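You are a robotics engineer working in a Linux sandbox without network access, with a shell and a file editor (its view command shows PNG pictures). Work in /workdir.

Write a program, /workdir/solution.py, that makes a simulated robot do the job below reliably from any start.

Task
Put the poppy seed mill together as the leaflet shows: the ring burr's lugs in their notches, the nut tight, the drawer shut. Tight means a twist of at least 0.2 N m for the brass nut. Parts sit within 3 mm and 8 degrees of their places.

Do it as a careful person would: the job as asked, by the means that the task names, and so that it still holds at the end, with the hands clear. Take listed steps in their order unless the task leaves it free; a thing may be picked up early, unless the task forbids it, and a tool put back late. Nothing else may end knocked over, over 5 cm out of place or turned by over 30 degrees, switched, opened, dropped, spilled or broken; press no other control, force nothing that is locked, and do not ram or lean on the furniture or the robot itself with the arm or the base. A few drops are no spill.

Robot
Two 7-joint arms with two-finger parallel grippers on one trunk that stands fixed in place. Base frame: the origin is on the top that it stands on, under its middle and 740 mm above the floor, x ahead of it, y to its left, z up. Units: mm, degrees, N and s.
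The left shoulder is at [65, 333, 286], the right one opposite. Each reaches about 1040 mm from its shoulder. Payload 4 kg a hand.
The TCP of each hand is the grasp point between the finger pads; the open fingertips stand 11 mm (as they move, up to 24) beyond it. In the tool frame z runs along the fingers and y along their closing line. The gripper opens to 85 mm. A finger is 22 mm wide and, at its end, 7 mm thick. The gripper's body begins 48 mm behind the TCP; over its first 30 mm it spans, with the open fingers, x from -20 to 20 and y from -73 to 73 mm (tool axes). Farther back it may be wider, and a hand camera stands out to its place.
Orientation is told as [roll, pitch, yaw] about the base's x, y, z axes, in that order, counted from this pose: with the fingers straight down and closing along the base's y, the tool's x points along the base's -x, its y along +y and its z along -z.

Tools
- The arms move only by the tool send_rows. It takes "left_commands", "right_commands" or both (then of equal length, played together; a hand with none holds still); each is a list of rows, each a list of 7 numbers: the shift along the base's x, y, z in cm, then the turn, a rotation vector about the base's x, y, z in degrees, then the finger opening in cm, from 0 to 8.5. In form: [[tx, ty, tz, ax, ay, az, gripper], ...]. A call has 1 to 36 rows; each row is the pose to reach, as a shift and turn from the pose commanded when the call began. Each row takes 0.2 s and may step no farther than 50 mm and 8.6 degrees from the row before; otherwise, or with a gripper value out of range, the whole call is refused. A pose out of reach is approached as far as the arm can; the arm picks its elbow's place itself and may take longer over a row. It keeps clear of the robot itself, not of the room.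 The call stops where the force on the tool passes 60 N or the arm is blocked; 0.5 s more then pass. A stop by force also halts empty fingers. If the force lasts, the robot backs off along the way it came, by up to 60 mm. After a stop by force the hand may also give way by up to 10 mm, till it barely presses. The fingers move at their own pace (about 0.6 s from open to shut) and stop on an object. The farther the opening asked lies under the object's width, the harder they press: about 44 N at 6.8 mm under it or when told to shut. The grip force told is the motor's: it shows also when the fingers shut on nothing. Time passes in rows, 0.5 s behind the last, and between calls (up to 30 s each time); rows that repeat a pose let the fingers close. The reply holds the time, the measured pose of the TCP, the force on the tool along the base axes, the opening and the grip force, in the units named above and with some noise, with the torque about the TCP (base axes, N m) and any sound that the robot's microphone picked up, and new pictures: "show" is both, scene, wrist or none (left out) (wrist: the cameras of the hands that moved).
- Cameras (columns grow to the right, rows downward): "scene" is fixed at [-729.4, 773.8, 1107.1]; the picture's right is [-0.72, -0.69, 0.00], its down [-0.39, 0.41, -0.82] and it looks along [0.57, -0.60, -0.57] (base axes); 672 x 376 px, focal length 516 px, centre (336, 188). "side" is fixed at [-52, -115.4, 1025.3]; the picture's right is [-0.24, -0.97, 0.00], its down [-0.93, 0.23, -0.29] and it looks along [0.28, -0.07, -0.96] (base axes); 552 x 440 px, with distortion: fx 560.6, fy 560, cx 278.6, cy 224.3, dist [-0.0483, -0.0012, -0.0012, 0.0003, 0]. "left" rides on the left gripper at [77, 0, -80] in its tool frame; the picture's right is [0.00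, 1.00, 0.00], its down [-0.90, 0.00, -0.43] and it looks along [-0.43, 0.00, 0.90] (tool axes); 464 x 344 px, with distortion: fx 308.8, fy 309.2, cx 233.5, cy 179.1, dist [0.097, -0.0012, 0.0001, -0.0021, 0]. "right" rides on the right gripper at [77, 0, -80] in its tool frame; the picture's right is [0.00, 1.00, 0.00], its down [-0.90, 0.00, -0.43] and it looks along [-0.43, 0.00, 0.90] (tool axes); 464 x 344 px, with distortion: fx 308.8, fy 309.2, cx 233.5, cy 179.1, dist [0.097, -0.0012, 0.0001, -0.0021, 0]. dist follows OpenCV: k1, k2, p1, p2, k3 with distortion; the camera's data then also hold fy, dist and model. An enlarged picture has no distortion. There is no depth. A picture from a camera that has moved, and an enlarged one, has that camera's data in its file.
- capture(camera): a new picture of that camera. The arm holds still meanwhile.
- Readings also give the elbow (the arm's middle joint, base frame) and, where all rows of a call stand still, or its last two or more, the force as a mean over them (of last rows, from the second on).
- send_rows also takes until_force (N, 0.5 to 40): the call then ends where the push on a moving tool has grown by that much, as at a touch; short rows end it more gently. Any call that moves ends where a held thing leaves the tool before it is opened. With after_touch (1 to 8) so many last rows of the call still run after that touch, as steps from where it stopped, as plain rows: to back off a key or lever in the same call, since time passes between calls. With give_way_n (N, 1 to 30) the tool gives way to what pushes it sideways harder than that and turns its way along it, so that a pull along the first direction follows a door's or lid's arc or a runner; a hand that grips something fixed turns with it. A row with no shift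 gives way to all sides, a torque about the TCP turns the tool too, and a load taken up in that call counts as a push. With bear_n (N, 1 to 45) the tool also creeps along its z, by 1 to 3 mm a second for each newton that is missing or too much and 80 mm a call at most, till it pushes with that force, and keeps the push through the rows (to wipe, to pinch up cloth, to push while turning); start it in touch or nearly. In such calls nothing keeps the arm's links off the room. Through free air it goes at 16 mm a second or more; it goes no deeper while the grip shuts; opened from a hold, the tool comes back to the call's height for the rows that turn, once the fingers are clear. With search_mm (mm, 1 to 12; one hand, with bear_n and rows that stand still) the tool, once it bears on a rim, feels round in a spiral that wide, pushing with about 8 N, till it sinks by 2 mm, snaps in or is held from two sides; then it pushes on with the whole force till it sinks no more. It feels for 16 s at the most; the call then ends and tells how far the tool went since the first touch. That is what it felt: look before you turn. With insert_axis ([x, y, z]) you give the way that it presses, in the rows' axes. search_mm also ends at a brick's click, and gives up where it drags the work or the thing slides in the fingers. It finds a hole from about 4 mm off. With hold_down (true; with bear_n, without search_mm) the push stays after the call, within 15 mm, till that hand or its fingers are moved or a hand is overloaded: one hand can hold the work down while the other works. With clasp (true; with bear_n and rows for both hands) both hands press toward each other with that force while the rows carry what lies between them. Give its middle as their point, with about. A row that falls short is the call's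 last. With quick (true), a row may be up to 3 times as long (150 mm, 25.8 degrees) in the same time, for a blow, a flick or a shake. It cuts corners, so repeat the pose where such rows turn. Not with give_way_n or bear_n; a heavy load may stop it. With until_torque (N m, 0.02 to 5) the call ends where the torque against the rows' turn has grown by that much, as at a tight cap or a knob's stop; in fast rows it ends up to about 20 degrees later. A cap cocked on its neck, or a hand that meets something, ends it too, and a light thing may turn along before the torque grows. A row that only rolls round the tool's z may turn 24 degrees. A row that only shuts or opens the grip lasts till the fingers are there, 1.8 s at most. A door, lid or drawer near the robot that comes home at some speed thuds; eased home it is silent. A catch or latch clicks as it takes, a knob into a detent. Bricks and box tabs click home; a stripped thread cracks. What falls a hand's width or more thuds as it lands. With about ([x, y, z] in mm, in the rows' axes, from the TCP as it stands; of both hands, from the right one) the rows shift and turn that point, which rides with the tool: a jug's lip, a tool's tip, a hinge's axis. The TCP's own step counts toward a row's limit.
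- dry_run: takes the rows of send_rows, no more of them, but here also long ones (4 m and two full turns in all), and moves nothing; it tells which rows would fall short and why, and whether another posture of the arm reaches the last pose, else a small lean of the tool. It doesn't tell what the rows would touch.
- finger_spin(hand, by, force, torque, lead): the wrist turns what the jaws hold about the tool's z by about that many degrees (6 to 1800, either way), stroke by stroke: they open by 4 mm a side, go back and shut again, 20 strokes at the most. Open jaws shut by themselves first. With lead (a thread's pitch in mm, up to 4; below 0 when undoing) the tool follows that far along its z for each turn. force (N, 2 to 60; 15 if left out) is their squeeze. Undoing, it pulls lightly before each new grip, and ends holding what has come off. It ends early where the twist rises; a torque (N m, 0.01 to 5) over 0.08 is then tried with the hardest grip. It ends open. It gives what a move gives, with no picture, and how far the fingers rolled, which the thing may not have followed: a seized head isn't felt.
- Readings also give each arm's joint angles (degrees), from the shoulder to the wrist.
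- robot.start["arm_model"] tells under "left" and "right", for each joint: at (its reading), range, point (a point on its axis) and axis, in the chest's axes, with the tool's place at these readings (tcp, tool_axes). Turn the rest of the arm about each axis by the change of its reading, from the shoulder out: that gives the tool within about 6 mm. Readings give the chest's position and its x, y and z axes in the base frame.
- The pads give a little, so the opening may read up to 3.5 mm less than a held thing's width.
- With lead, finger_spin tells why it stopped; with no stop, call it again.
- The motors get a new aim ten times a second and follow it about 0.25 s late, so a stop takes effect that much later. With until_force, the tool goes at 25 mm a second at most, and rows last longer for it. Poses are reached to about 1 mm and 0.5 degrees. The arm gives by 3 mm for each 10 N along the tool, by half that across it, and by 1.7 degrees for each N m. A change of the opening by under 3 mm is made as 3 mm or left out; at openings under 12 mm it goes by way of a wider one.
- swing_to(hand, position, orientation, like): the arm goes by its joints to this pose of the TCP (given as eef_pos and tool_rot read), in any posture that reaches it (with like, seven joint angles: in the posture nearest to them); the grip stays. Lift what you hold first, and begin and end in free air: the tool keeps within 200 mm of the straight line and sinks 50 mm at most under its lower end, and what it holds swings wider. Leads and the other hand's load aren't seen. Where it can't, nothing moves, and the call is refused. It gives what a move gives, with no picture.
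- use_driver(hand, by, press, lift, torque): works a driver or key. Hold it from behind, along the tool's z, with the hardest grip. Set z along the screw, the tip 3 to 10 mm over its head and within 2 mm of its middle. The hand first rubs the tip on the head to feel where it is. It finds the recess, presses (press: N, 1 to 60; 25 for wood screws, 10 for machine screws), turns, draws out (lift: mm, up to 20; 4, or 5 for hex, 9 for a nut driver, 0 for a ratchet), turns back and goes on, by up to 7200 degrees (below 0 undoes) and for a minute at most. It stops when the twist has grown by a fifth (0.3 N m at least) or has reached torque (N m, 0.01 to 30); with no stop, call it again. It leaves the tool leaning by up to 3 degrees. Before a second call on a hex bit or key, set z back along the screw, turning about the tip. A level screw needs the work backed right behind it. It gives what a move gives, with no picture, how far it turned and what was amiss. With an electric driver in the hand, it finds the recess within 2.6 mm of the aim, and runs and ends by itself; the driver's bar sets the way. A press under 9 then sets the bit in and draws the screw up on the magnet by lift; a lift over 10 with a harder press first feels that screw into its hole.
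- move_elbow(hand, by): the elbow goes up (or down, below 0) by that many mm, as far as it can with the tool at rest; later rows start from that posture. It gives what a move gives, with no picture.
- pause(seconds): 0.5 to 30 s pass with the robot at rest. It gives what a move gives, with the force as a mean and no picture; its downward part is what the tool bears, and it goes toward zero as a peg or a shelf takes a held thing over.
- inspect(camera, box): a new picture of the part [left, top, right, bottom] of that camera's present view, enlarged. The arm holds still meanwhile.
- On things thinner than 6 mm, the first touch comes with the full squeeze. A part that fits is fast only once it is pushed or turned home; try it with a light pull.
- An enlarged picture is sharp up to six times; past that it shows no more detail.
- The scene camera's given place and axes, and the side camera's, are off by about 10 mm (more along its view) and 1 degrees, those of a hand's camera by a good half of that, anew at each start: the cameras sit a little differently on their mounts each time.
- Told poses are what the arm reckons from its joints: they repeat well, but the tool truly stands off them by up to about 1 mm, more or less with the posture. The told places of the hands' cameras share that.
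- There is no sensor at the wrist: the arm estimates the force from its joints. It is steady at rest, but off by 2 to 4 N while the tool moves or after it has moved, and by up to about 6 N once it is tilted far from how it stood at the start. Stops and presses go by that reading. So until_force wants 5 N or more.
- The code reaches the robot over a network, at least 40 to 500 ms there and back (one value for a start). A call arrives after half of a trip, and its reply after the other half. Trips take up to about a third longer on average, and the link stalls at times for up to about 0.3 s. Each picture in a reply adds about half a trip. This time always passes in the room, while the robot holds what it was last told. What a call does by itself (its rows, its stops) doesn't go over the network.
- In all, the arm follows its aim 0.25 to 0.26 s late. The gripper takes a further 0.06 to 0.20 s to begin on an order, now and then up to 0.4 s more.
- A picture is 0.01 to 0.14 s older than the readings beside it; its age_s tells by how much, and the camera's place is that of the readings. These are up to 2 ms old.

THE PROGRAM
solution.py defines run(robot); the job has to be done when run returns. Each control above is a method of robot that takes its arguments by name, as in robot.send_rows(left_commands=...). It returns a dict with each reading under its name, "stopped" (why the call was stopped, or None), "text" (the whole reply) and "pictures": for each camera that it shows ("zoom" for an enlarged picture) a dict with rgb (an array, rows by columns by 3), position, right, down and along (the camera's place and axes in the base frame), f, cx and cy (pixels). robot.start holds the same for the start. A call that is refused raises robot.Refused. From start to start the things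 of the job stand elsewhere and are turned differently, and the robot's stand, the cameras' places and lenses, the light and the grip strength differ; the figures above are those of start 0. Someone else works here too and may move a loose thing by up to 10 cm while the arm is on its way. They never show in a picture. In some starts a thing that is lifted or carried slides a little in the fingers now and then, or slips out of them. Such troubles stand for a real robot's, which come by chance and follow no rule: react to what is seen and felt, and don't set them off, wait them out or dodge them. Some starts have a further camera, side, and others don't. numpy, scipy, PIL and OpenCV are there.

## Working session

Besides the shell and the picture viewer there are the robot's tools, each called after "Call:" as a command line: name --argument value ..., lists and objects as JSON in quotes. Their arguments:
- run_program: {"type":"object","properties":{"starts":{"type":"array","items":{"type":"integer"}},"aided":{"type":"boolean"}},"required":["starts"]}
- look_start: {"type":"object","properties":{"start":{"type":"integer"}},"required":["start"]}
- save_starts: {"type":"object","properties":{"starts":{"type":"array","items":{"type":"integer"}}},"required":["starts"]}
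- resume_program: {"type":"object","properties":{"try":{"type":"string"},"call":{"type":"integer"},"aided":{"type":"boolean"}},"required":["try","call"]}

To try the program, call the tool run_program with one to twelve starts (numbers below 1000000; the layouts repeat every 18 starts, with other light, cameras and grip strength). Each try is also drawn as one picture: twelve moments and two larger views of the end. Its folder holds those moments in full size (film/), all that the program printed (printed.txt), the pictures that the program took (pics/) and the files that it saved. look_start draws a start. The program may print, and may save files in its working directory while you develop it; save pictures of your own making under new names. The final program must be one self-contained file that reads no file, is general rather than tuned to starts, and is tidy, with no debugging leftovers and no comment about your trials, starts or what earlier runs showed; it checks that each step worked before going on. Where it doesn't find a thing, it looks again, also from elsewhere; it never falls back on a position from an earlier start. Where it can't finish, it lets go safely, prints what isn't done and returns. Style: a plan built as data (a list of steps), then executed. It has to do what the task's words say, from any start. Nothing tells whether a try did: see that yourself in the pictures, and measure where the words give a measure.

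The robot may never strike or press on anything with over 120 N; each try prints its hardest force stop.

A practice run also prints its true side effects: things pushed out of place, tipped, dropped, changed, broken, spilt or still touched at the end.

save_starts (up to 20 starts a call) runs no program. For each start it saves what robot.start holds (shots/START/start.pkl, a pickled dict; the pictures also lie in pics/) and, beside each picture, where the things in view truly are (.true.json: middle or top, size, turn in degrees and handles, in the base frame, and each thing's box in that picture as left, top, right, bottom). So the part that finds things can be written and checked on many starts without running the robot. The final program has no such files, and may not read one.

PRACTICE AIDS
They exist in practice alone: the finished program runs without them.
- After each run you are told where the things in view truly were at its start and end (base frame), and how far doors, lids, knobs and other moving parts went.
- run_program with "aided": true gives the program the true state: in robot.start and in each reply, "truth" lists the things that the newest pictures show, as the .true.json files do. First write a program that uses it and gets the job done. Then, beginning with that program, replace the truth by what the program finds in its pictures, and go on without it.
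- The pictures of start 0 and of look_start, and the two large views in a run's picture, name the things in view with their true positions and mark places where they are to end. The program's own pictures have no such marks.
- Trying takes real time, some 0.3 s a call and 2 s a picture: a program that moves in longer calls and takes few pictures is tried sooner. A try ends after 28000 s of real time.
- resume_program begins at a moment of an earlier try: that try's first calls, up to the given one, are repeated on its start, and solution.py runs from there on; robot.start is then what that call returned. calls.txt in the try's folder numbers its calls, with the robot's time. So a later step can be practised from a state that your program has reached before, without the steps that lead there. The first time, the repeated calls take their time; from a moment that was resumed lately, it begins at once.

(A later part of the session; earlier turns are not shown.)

Call:
run_program --starts '[505,506,507,508,509,510,511,512,513,514,515,516]'

```text
start 505: the program ran to its end; ended at 957 s after 417 calls; force stops 0; side effects: none; picture: runs/056_start505/film.png
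truly, at the start (base frame, mm): thrust washer middle [323.0, -367.0, 4.0], turned -26.0 degrees; cone burr middle [352.0, -312.0, 13.0], turned 93.0 degrees; ring burr middle [271.0, -165.0, 17.0], turned 0.0 degrees; brass funnel middle [448.0, 78.0, 20.0], turned 79.0 degrees; crank middle [151.0, -161.0, 21.0], turned -136.0 degrees; seed drawer middle [245.0, 3.0, 19.0], turned -23.0 degrees; brass nut middle [411.0, -249.0, 7.0], turned 21.0 degrees; leaflet middle [634.0, -179.0, 133.0], turned -90.0 degrees; sugar snowman middle [410.0, 175.0, 24.0], turned -90.0 degrees; gingerbread tree middle [502.0, 265.0, 50.0], turned -90.0 degrees; gingerbread tree middle [460.0, 265.0, 50.0], turned -90.0 degrees; gingerbread man middle [418.0, 265.0, 44.0], turned -90.0 degrees
truly, at the end (base frame, mm): thrust washer middle [420.0, -145.0, 62.0], turned -14.0 degrees; cone burr middle [420.0, -145.0, 79.0], turned 110.0 degrees; ring burr middle [420.0, -145.0, 75.0], turned 91.0 degrees; brass funnel middle [420.0, -145.0, 102.0], turned 62.0 degrees; crank middle [419.0, -183.0, 148.0], turned -91.0 degrees; seed drawer middle [400.0, -145.0, 27.0], turned -90.0 degrees; brass nut middle [420.0, -145.0, 147.0], turned 55.0 degrees; iced cake board middle [370.0, 465.0, 11.0], turned -90.0 degrees
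The mill is put together.

start 506: the program ran to its end; ended at 1089 s after 448 calls; force stops 0; side effects: none; picture: runs/056_start506/film.png
truly, at the start (base frame, mm): thrust washer middle [281.0, -293.0, 4.0], turned -115.0 degrees; cone burr middle [315.0, -144.0, 13.0], turned 155.0 degrees; ring burr middle [177.0, -185.0, 17.0], turned -178.0 degrees; brass funnel middle [414.0, 43.0, 20.0], turned -31.0 degrees; crank middle [404.0, -291.0, 21.0], turned 126.0 degrees; seed drawer middle [136.0, -24.0, 19.0], turned 63.0 degrees; brass nut middle [298.0, -54.0, 7.0], turned 84.0 degrees; leaflet middle [631.0, -113.0, 133.0], turned -91.0 degrees
truly, at the end (base frame, mm): thrust washer middle [420.0, -145.0, 62.0], turned -125.0 degrees; cone burr middle [420.0, -145.0, 79.0], turned 162.0 degrees; ring burr middle [420.0, -144.0, 75.0], turned -90.0 degrees; brass funnel middle [420.0, -145.0, 102.0], turned -33.0 degrees; crank middle [419.0, -183.0, 148.0], turned -92.0 degrees; seed drawer middle [400.0, -145.0, 27.0], turned -90.0 degrees; brass nut middle [420.0, -145.0, 147.0], turned 50.0 degrees; gingerbread wall middle [414.0, 705.0, 40.0], turned -90.0 degrees; gingerbread roof middle [265.0, 672.0, 10.0], turned -90.0 degrees; iced cake board middle [370.0, 465.0, 11.0], turned -90.0 degrees; biscuit rack middle [435.0, 705.0, 10.0], turned -90.0 degrees
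put the thrust washer on the shaft: the fingers shut on something else than the thrust washer
put the drawer in its opening: the left arm was stopped: stopped in row 10 (left hand): the held thing left the tool; the commanded pose is now the measured one
The mill is put together.

start 507: the program ran to its end; ended at 1025 s after 397 calls; force stops 0; side effects: none; picture: runs/056_start507/film.png
truly, at the start (base frame, mm): thrust washer middle [160.0, -401.0, 4.0], turned 147.0 degrees; cone burr middle [381.0, -421.0, 13.0], turned 156.0 degrees; ring burr middle [425.0, -338.0, 17.0], turned 103.0 degrees; brass funnel middle [388.0, -17.0, 20.0], turned -112.0 degrees; crank middle [231.0, -243.0, 21.0], turned -12.0 degrees; seed drawer middle [225.0, -13.0, 19.0], turned -120.0 degrees; brass nut middle [214.0, -326.0, 7.0], turned 131.0 degrees; leaflet middle [581.0, -223.0, 133.0], turned -88.0 degrees
truly, at the end (base frame, mm): thrust washer middle [370.0, -195.0, 62.0], turned -140.0 degrees; cone burr middle [370.0, -195.0, 79.0], turned -155.0 degrees; ring burr middle [370.0, -195.0, 75.0], turned 90.0 degrees; brass funnel middle [370.0, -195.0, 102.0], turned -154.0 degrees; crank middle [370.0, -233.0, 148.0], turned -91.0 degrees; seed drawer middle [350.0, -195.0, 27.0], turned -90.0 degrees; brass nut middle [370.0, -195.0, 147.0], turned 126.0 degrees; iced cake board middle [320.0, 415.0, 11.0], turned -90.0 degrees; leaflet middle [584.0, 415.0, 133.0], turned -90.0 degrees
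The mill is put together.

start 508: the program ran to its end; ended at 1052 s after 414 calls; force stops 0; side effects: none; picture: runs/056_start508/film.png
truly, at the start (base frame, mm): thrust washer middle [205.0, -295.0, 4.0], turned -94.0 degrees; cone burr middle [214.0, -231.0, 13.0], turned 33.0 degrees; ring burr middle [345.0, -290.0, 17.0], turned 102.0 degrees; brass funnel middle [316.0, 23.0, 20.0], turned 62.0 degrees; crank middle [26.0, -121.0, 21.0], turned 139.0 degrees; seed drawer middle [123.0, 47.0, 19.0], turned -20.0 degrees; brass nut middle [193.0, -343.0, 7.0], turned 73.0 degrees; leaflet middle [532.0, -164.0, 133.0], turned -91.0 degrees; sugar snowman middle [310.0, 175.0, 24.0], turned -90.0 degrees
truly, at the end (base frame, mm): thrust washer middle [321.0, -145.0, 62.0], turned -77.0 degrees; cone burr middle [320.0, -145.0, 79.0], turned 29.0 degrees; ring burr middle [320.0, -145.0, 75.0], turned 90.0 degrees; brass funnel middle [320.0, -145.0, 102.0], turned 33.0 degrees; crank middle [320.0, -183.0, 148.0], turned -91.0 degrees; seed drawer middle [300.0, -144.0, 27.0], turned -90.0 degrees; brass nut middle [320.0, -145.0, 147.0], turned 68.0 degrees; leaflet middle [534.0, 465.0, 133.0], turned -90.0 degrees; iced cake board middle [270.0, 465.0, 11.0], turned -90.0 degrees; biscuit rack middle [335.0, 705.0, 10.0], turned -90.0 degrees; gingerbread roof middle [165.0, 672.0, 10.0], turned -90.0 degrees
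put the cone burr on the shaft: the cone burr is gone from its place
The mill is put together.

start 509: the program ran to its end; ended at 1119 s after 440 calls; force stops 0; side effects: none; picture: runs/056_start509/film.png
truly, at the start (base frame, mm): thrust washer middle [361.0, -215.0, 4.0], turned 128.0 degrees; cone burr middle [282.0, -344.0, 13.0], turned 54.0 degrees; ring burr middle [175.0, -310.0, 17.0], turned -162.0 degrees; brass funnel middle [316.0, 83.0, 20.0], turned -90.0 degrees; crank middle [447.0, -303.0, 21.0], turned -138.0 degrees; seed drawer middle [161.0, -63.0, 19.0], turned -161.0 degrees; brass nut middle [495.0, -177.0, 7.0], turned 133.0 degrees; leaflet middle [630.0, -69.0, 133.0], turned -91.0 degrees; sugar snowman middle [410.0, 175.0, 24.0], turned -90.0 degrees; gingerbread tree middle [502.0, 265.0, 50.0], turned -90.0 degrees; gingerbread tree middle [460.0, 265.0, 50.0], turned -90.0 degrees; gingerbread man middle [418.0, 265.0, 44.0], turned -90.0 degrees; biscuit rack middle [418.0, 265.0, 10.0], turned -90.0 degrees; gingerbread fence middle [376.0, 265.0, 29.0], turned -90.0 degrees; green gumdrop middle [275.0, 176.0, 9.0], turned -90.0 degrees; gingerbread fence middle [334.0, 265.0, 29.0], turned -90.0 degrees
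truly, at the end (base frame, mm): thrust washer middle [421.0, -145.0, 62.0], turned 141.0 degrees; cone burr middle [420.0, -145.0, 79.0], turned 65.0 degrees; ring burr middle [420.0, -144.0, 75.0], turned -89.0 degrees; brass funnel middle [420.0, -145.0, 102.0], turned -101.0 degrees; crank middle [419.0, -183.0, 148.0], turned -91.0 degrees; seed drawer middle [400.0, -145.0, 27.0], turned -90.0 degrees; brass nut middle [420.0, -145.0, 147.0], turned 65.0 degrees; iced cake board middle [370.0, 465.0, 11.0], turned -90.0 degrees
The mill is put together.

start 510: the program ran to its end; ended at 1051 s after 434 calls; force stops 0; side effects: none; picture: runs/056_start510/film.png
truly, at the start (base frame, mm): thrust washer middle [235.0, -524.0, 4.0], turned 7.0 degrees; cone burr middle [356.0, -434.0, 13.0], turned 16.0 degrees; ring burr middle [316.0, -535.0, 17.0], turned -11.0 degrees; brass funnel middle [333.0, -172.0, 20.0], turned 63.0 degrees; crank middle [245.0, -311.0, 21.0], turned -62.0 degrees; seed drawer middle [178.0, -443.0, 19.0], turned -90.0 degrees; brass nut middle [351.0, -325.0, 7.0], turned -136.0 degrees; sugar snowman middle [410.0, -25.0, 24.0], turned -90.0 degrees; gingerbread tree middle [460.0, 65.0, 50.0], turned -90.0 degrees; gingerbread man middle [418.0, 65.0, 44.0], turned -90.0 degrees; gingerbread tree middle [502.0, 65.0, 50.0], turned -90.0 degrees; gingerbread fence middle [376.0, 65.0, 29.0], turned -90.0 degrees; biscuit rack middle [418.0, 65.0, 10.0], turned -90.0 degrees; gingerbread fence middle [334.0, 65.0, 29.0], turned -90.0 degrees; leaflet middle [602.0, -304.0, 133.0], turned -93.0 degrees; green gumdrop middle [275.0, -24.0, 9.0], turned -90.0 degrees
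truly, at the end (base frame, mm): thrust washer middle [420.0, -344.0, 62.0], turned 38.0 degrees; cone burr middle [420.0, -345.0, 79.0], turned 16.0 degrees; ring burr middle [421.0, -345.0, 75.0], turned 89.0 degrees; brass funnel middle [421.0, -345.0, 102.0], turned 49.0 degrees; crank middle [420.0, -383.0, 148.0], turned -91.0 degrees; seed drawer middle [400.0, -344.0, 27.0], turned -90.0 degrees; brass nut middle [420.0, -345.0, 147.0], turned 166.0 degrees; gingerbread wall middle [414.0, 505.0, 40.0], turned -90.0 degrees; biscuit rack middle [435.0, 505.0, 10.0], turned -90.0 degrees
The mill is put together.

start 511: the program ran to its end; ended at 1057 s after 442 calls; force stops 0; side effects: none; picture: runs/056_start511/film.png
truly, at the start (base frame, mm): thrust washer middle [223.0, -206.0, 4.0], turned -66.0 degrees; cone burr middle [311.0, -215.0, 13.0], turned -96.0 degrees; ring burr middle [400.0, -306.0, 17.0], turned -49.0 degrees; brass funnel middle [392.0, 66.0, 20.0], turned -69.0 degrees; crank middle [227.0, -286.0, 21.0], turned -109.0 degrees; seed drawer middle [207.0, -33.0, 19.0], turned 138.0 degrees; brass nut middle [141.0, -211.0, 7.0], turned -143.0 degrees; leaflet middle [624.0, -125.0, 133.0], turned -91.0 degrees; sugar snowman middle [410.0, 175.0, 24.0], turned -90.0 degrees
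truly, at the end (base frame, mm): thrust washer middle [420.0, -145.0, 62.0], turned -52.0 degrees; cone burr middle [420.0, -145.0, 79.0], turned -77.0 degrees; ring burr middle [420.0, -144.0, 75.0], turned -90.0 degrees; brass funnel middle [420.0, -145.0, 102.0], turned -85.0 degrees; crank middle [420.0, -183.0, 148.0], turned -91.0 degrees; seed drawer middle [400.0, -145.0, 27.0], turned -90.0 degrees; brass nut middle [420.0, -145.0, 147.0], turned -140.0 degrees; iced cake board middle [370.0, 465.0, 11.0], turned -90.0 degrees
set the ring burr's lugs in their notches: the fingers shut on something else than the ring burr
The mill is put together.

start 512: the program ran to its end; ended at 1196 s after 437 calls; force stops 0; side effects: none; picture: runs/056_start512/film.png
truly, at the start (base frame, mm): thrust washer middle [424.0, -304.0, 4.0], turned 169.0 degrees; cone burr middle [307.0, -256.0, 13.0], turned -136.0 degrees; ring burr middle [164.0, -297.0, 17.0], turned -171.0 degrees; brass funnel middle [399.0, 13.0, 20.0], turned -178.0 degrees; crank middle [317.0, -82.0, 21.0], turned -95.0 degrees; seed drawer middle [184.0, -181.0, 19.0], turned 76.0 degrees; brass nut middle [313.0, -321.0, 7.0], turned 169.0 degrees; leaflet middle [637.0, -128.0, 133.0], turned -89.0 degrees
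truly, at the end (base frame, mm): thrust washer middle [420.0, -145.0, 62.0], turned 153.0 degrees; cone burr middle [420.0, -145.0, 79.0], turned -119.0 degrees; ring burr middle [421.0, -145.0, 75.0], turned -90.0 degrees; brass funnel middle [420.0, -146.0, 102.0], turned -177.0 degrees; crank middle [419.0, -183.0, 148.0], turned -92.0 degrees; seed drawer middle [400.0, -145.0, 27.0], turned -90.0 degrees; brass nut middle [420.0, -145.0, 147.0], turned -141.0 degrees; gingerbread wall middle [414.0, 705.0, 40.0], turned -90.0 degrees; gingerbread roof middle [265.0, 672.0, 10.0], turned -90.0 degrees; iced cake board middle [370.0, 465.0, 11.0], turned -90.0 degrees; biscuit rack middle [435.0, 705.0, 10.0], turned -90.0 degrees
put the nut on the thread: the fingers shut on something else than the brass nut
The mill is put together.

start 513: the program ran to its end; ended at 985 s after 406 calls; force stops 0; side effects: none; picture: runs/056_start513/film.png
truly, at the start (base frame, mm): thrust washer middle [228.0, -336.0, 4.0], turned 50.0 degrees; cone burr middle [165.0, -296.0, 13.0], turned -102.0 degrees; ring burr middle [420.0, -304.0, 17.0], turned -83.0 degrees; brass funnel middle [454.0, 19.0, 20.0], turned 6.0 degrees; crank middle [319.0, -260.0, 21.0], turned 40.0 degrees; seed drawer middle [292.0, -89.0, 19.0], turned 113.0 degrees; brass nut middle [144.0, -117.0, 7.0], turned 31.0 degrees; leaflet middle [637.0, -163.0, 133.0], turned -89.0 degrees; sugar snowman middle [410.0, 175.0, 24.0], turned -90.0 degrees
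truly, at the end (base frame, mm): thrust washer middle [420.0, -145.0, 62.0], turned 69.0 degrees; cone burr middle [420.0, -145.0, 79.0], turned -71.0 degrees; ring burr middle [420.0, -145.0, 75.0], turned -91.0 degrees; brass funnel middle [421.0, -145.0, 102.0], turned 21.0 degrees; crank middle [420.0, -183.0, 148.0], turned -91.0 degrees; seed drawer middle [400.0, -145.0, 27.0], turned -90.0 degrees; brass nut middle [420.0, -145.0, 147.0], turned 33.0 degrees; iced cake board middle [370.0, 465.0, 11.0], turned -90.0 degrees
The mill is put together.

start 514: the program ran to its end; ended at 1270 s after 549 calls; force stops 0; side effects: none; picture: runs/056_start514/film.png
truly, at the start (base frame, mm): thrust washer middle [111.0, -220.0, 4.0], turned 47.0 degrees; cone burr middle [359.0, -339.0, 13.0], turned -41.0 degrees; ring burr middle [311.0, -218.0, 17.0], turned -131.0 degrees; brass funnel middle [172.0, 61.0, 20.0], turned -100.0 degrees; crank middle [328.0, -92.0, 21.0], turned 108.0 degrees; seed drawer middle [302.0, 65.0, 19.0], turned -10.0 degrees; brass nut middle [159.0, -280.0, 7.0], turned -29.0 degrees; leaflet middle [615.0, -122.0, 133.0], turned -83.0 degrees; sugar snowman middle [410.0, 175.0, 24.0], turned -90.0 degrees
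truly, at the end (base frame, mm): thrust washer middle [420.0, -145.0, 62.0], turned 77.0 degrees; cone burr middle [420.0, -145.0, 79.0], turned -23.0 degrees; ring burr middle [420.0, -144.0, 75.0], turned -89.0 degrees; brass funnel middle [420.0, -145.0, 102.0], turned -103.0 degrees; crank middle [419.0, -183.0, 148.0], turned -92.0 degrees; seed drawer middle [400.0, -146.0, 27.0], turned -90.0 degrees; brass nut middle [420.0, -145.0, 147.0], turned -26.0 degrees; iced cake board middle [370.0, 465.0, 11.0], turned -90.0 degrees
set the funnel on the ring burr: the brass funnel has slid in the fingers
put the drawer in its opening: the fingers shut on something else than the seed drawer
put the drawer in its opening: the seed drawer slipped out of the fingers
put the drawer in its opening: the seed drawer has slid in the fingers
put the drawer in its opening: the left arm was stopped: stopped in row 4 (left hand): the held thing left the tool; the commanded pose is now the measured one
The mill is put together.

start 515: the program ran to its end; ended at 1402 s after 568 calls; force stops 0; side effects: none; picture: runs/056_start515/film.png
truly, at the start (base frame, mm): thrust washer middle [124.0, -605.0, 4.0], turned -170.0 degrees; cone burr middle [343.0, -355.0, 13.0], turned -73.0 degrees; ring burr middle [258.0, -641.0, 17.0], turned 60.0 degrees; brass funnel middle [417.0, -244.0, 20.0], turned -140.0 degrees; crank middle [230.0, -534.0, 21.0], turned 149.0 degrees; seed drawer middle [199.0, -291.0, 19.0], turned 143.0 degrees; brass nut middle [295.0, -424.0, 7.0], turned -19.0 degrees; gingerbread tree middle [460.0, -35.0, 50.0], turned -90.0 degrees; gingerbread tree middle [502.0, -35.0, 50.0], turned -90.0 degrees; gingerbread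 man middle [418.0, -35.0, 44.0], turned -90.0 degrees; gingerbread fence middle [376.0, -35.0, 29.0], turned -90.0 degrees; leaflet middle [634.0, 165.0, 133.0], turned -90.0 degrees; gingerbread fence middle [334.0, -35.0, 29.0], turned -90.0 degrees; biscuit rack middle [418.0, -35.0, 10.0], turned -90.0 degrees; sugar snowman middle [410.0, -125.0, 24.0], turned -90.0 degrees; red gumdrop middle [275.0, -20.0, 9.0], turned -90.0 degrees
truly, at the end (base frame, mm): thrust washer middle [420.0, -445.0, 62.0], turned -114.0 degrees; cone burr middle [420.0, -445.0, 79.0], turned -80.0 degrees; ring burr middle [420.0, -444.0, 75.0], turned 89.0 degrees; brass funnel middle [420.0, -444.0, 102.0], turned -152.0 degrees; crank middle [420.0, -483.0, 148.0], turned -91.0 degrees; seed drawer middle [400.0, -445.0, 27.0], turned -90.0 degrees; brass nut middle [420.0, -445.0, 147.0], turned -41.0 degrees; gingerbread wall middle [414.0, 405.0, 40.0], turned -90.0 degrees; gingerbread roof middle [265.0, 372.0, 10.0], turned -90.0 degrees; biscuit rack middle [435.0, 405.0, 10.0], turned -90.0 degrees
set the funnel on the ring burr: the brass funnel has slid in the fingers
set the funnel on the ring burr: the brass funnel has slid in the fingers
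set the funnel on the ring burr: the brass funnel has slid in the fingers
set the funnel on the ring burr: the brass funnel has slid in the fingers
put the drawer in its opening: the left arm was stopped: stopped in row 5 (left hand): the held thing left the tool; the commanded pose is now the measured one
The mill is put together.

start 516: the program ran to its end; ended at 956 s after 402 calls; force stops 0; side effects: none; picture: runs/056_start516/film.png
truly, at the start (base frame, mm): thrust washer middle [351.0, -209.0, 4.0], turned 50.0 degrees; cone burr middle [267.0, -76.0, 13.0], turned -180.0 degrees; ring burr middle [451.0, -317.0, 17.0], turned 16.0 degrees; brass funnel middle [428.0, -22.0, 20.0], turned 37.0 degrees; crank middle [272.0, -216.0, 21.0], turned 148.0 degrees; seed drawer middle [193.0, 81.0, 19.0], turned -22.0 degrees; brass nut middle [318.0, -36.0, 7.0], turned -94.0 degrees; leaflet middle [626.0, -136.0, 133.0], turned -87.0 degrees; sugar snowman middle [410.0, 175.0, 24.0], turned -90.0 degrees; gingerbread tree middle [502.0, 265.0, 50.0], turned -90.0 degrees; gingerbread tree middle [460.0, 265.0, 50.0], turned -90.0 degrees; gingerbread man middle [418.0, 265.0, 44.0], turned -90.0 degrees; biscuit rack middle [418.0, 265.0, 10.0], turned -90.0 degrees; gingerbread fence middle [376.0, 265.0, 29.0], turned -90.0 degrees
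truly, at the end (base frame, mm): thrust washer middle [420.0, -145.0, 62.0], turned 72.0 degrees; cone burr middle [420.0, -145.0, 79.0], turned -164.0 degrees; ring burr middle [420.0, -144.0, 75.0], turned -89.0 degrees; brass funnel middle [419.0, -145.0, 102.0], turned -10.0 degrees; crank middle [419.0, -183.0, 148.0], turned -91.0 degrees; seed drawer middle [400.0, -145.0, 27.0], turned -90.0 degrees; brass nut middle [420.0, -145.0, 147.0], turned -121.0 degrees; iced cake board middle [370.0, 465.0, 11.0], turned -90.0 degrees
The mill is put together.
```

```bash
cd /workdir; md5sum solution.py runs/056_start505/solution.py; ls runs/056_start505 runs/056_start505/film; for d in runs/056_start5*; do echo $d $(grep -c finger_spin $d/calls.txt) $(grep finger_spin $d/calls.txt | cut -c1-80 | tr '\n' '|'); done
```

```text
23bfc3a4f5552f7c201a184a8dc4cf53  solution.py
23bfc3a4f5552f7c201a184a8dc4cf53  runs/056_start505/solution.py
runs/056_start505:
calls.txt
film
film.png
pics
printed.txt
solution.py

runs/056_start505/film:
00_0s.png
01_46s.png
02_83s.png
03_111s.png
04_169s.png
05_214s.png
06_304s.png
07_382s.png
08_553s.png
09_691s.png
10_908s.png
11_957s.png
runs/056_start505 2 356 791.6 s finger_spin|363 815.0 s finger_spin|
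runs/056_start506 2 359 872.6 s finger_spin|366 888.2 s finger_spin|
runs/056_start507 2 336 850.3 s finger_spin|343 867.3 s finger_spin|
runs/056_start508 2 353 886.0 s finger_spin|360 903.5 s finger_spin|
runs/056_start509 2 377 945.1 s finger_spin|384 963.0 s finger_spin|
runs/056_start510 2 366 886.2 s finger_spin|371 905.8 s finger_spin|
runs/056_start511 2 380 883.5 s finger_spin|387 906.4 s finger_spin|
runs/056_start512 3 348 912.4 s finger_spin|373 1010.1 s finger_spin|380 1026.6 s finger_spin|
runs/056_start513 3 287 611.4 s finger_spin|346 815.2 s finger_spin|353 837.7 s finger_spin|
runs/056_start514 2 375 891.0 s finger_spin|382 913.8 s finger_spin|
runs/056_start515 2 451 1124.3 s finger_spin|458 1147.3 s finger_spin|
runs/056_start516 2 342 790.1 s finger_spin|349 813.0 s finger_spin|
```

View /workdir/runs/056_start514/film.png

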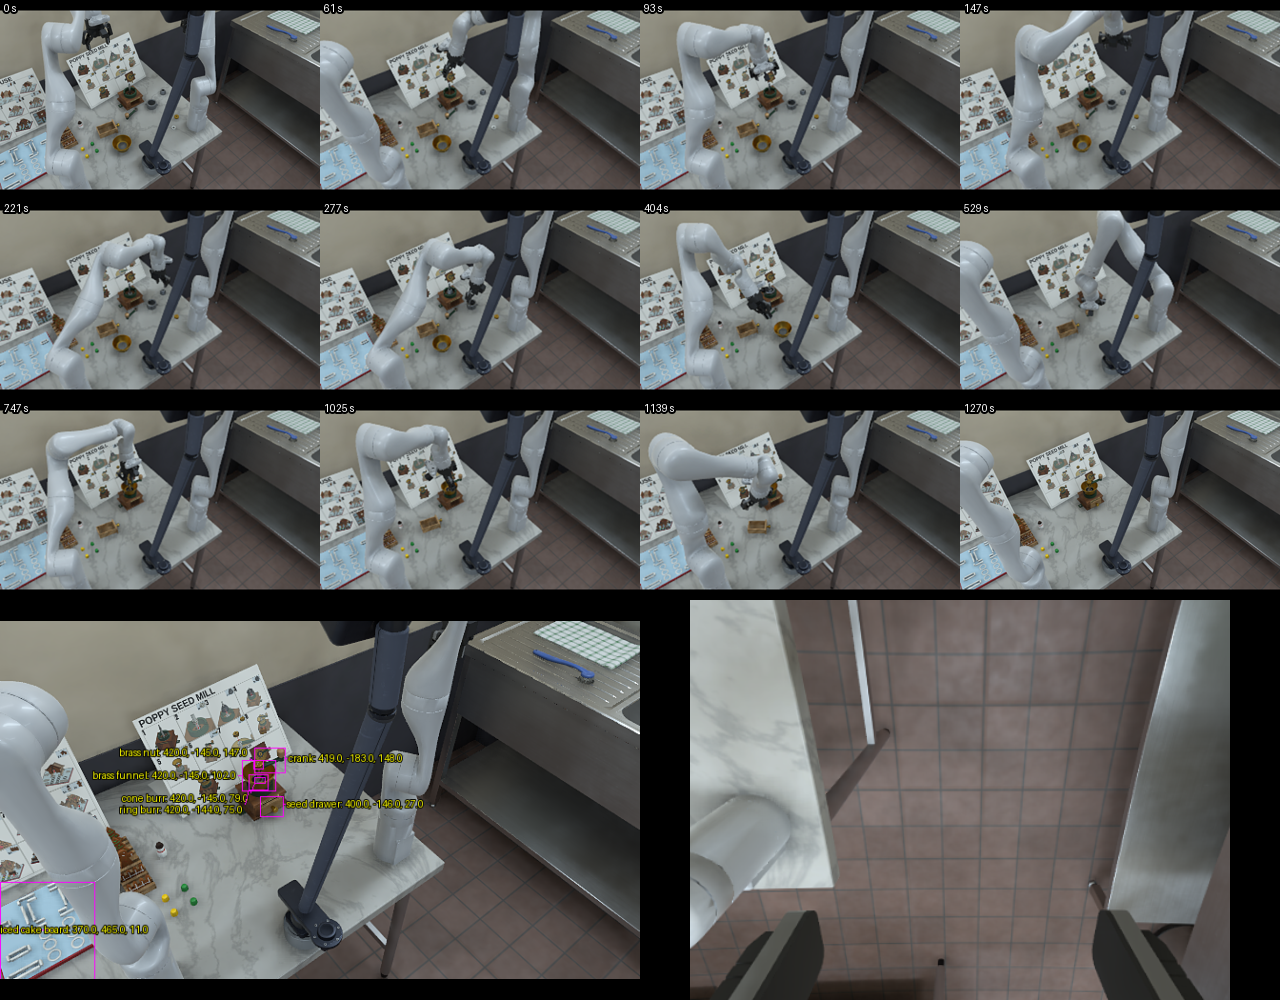

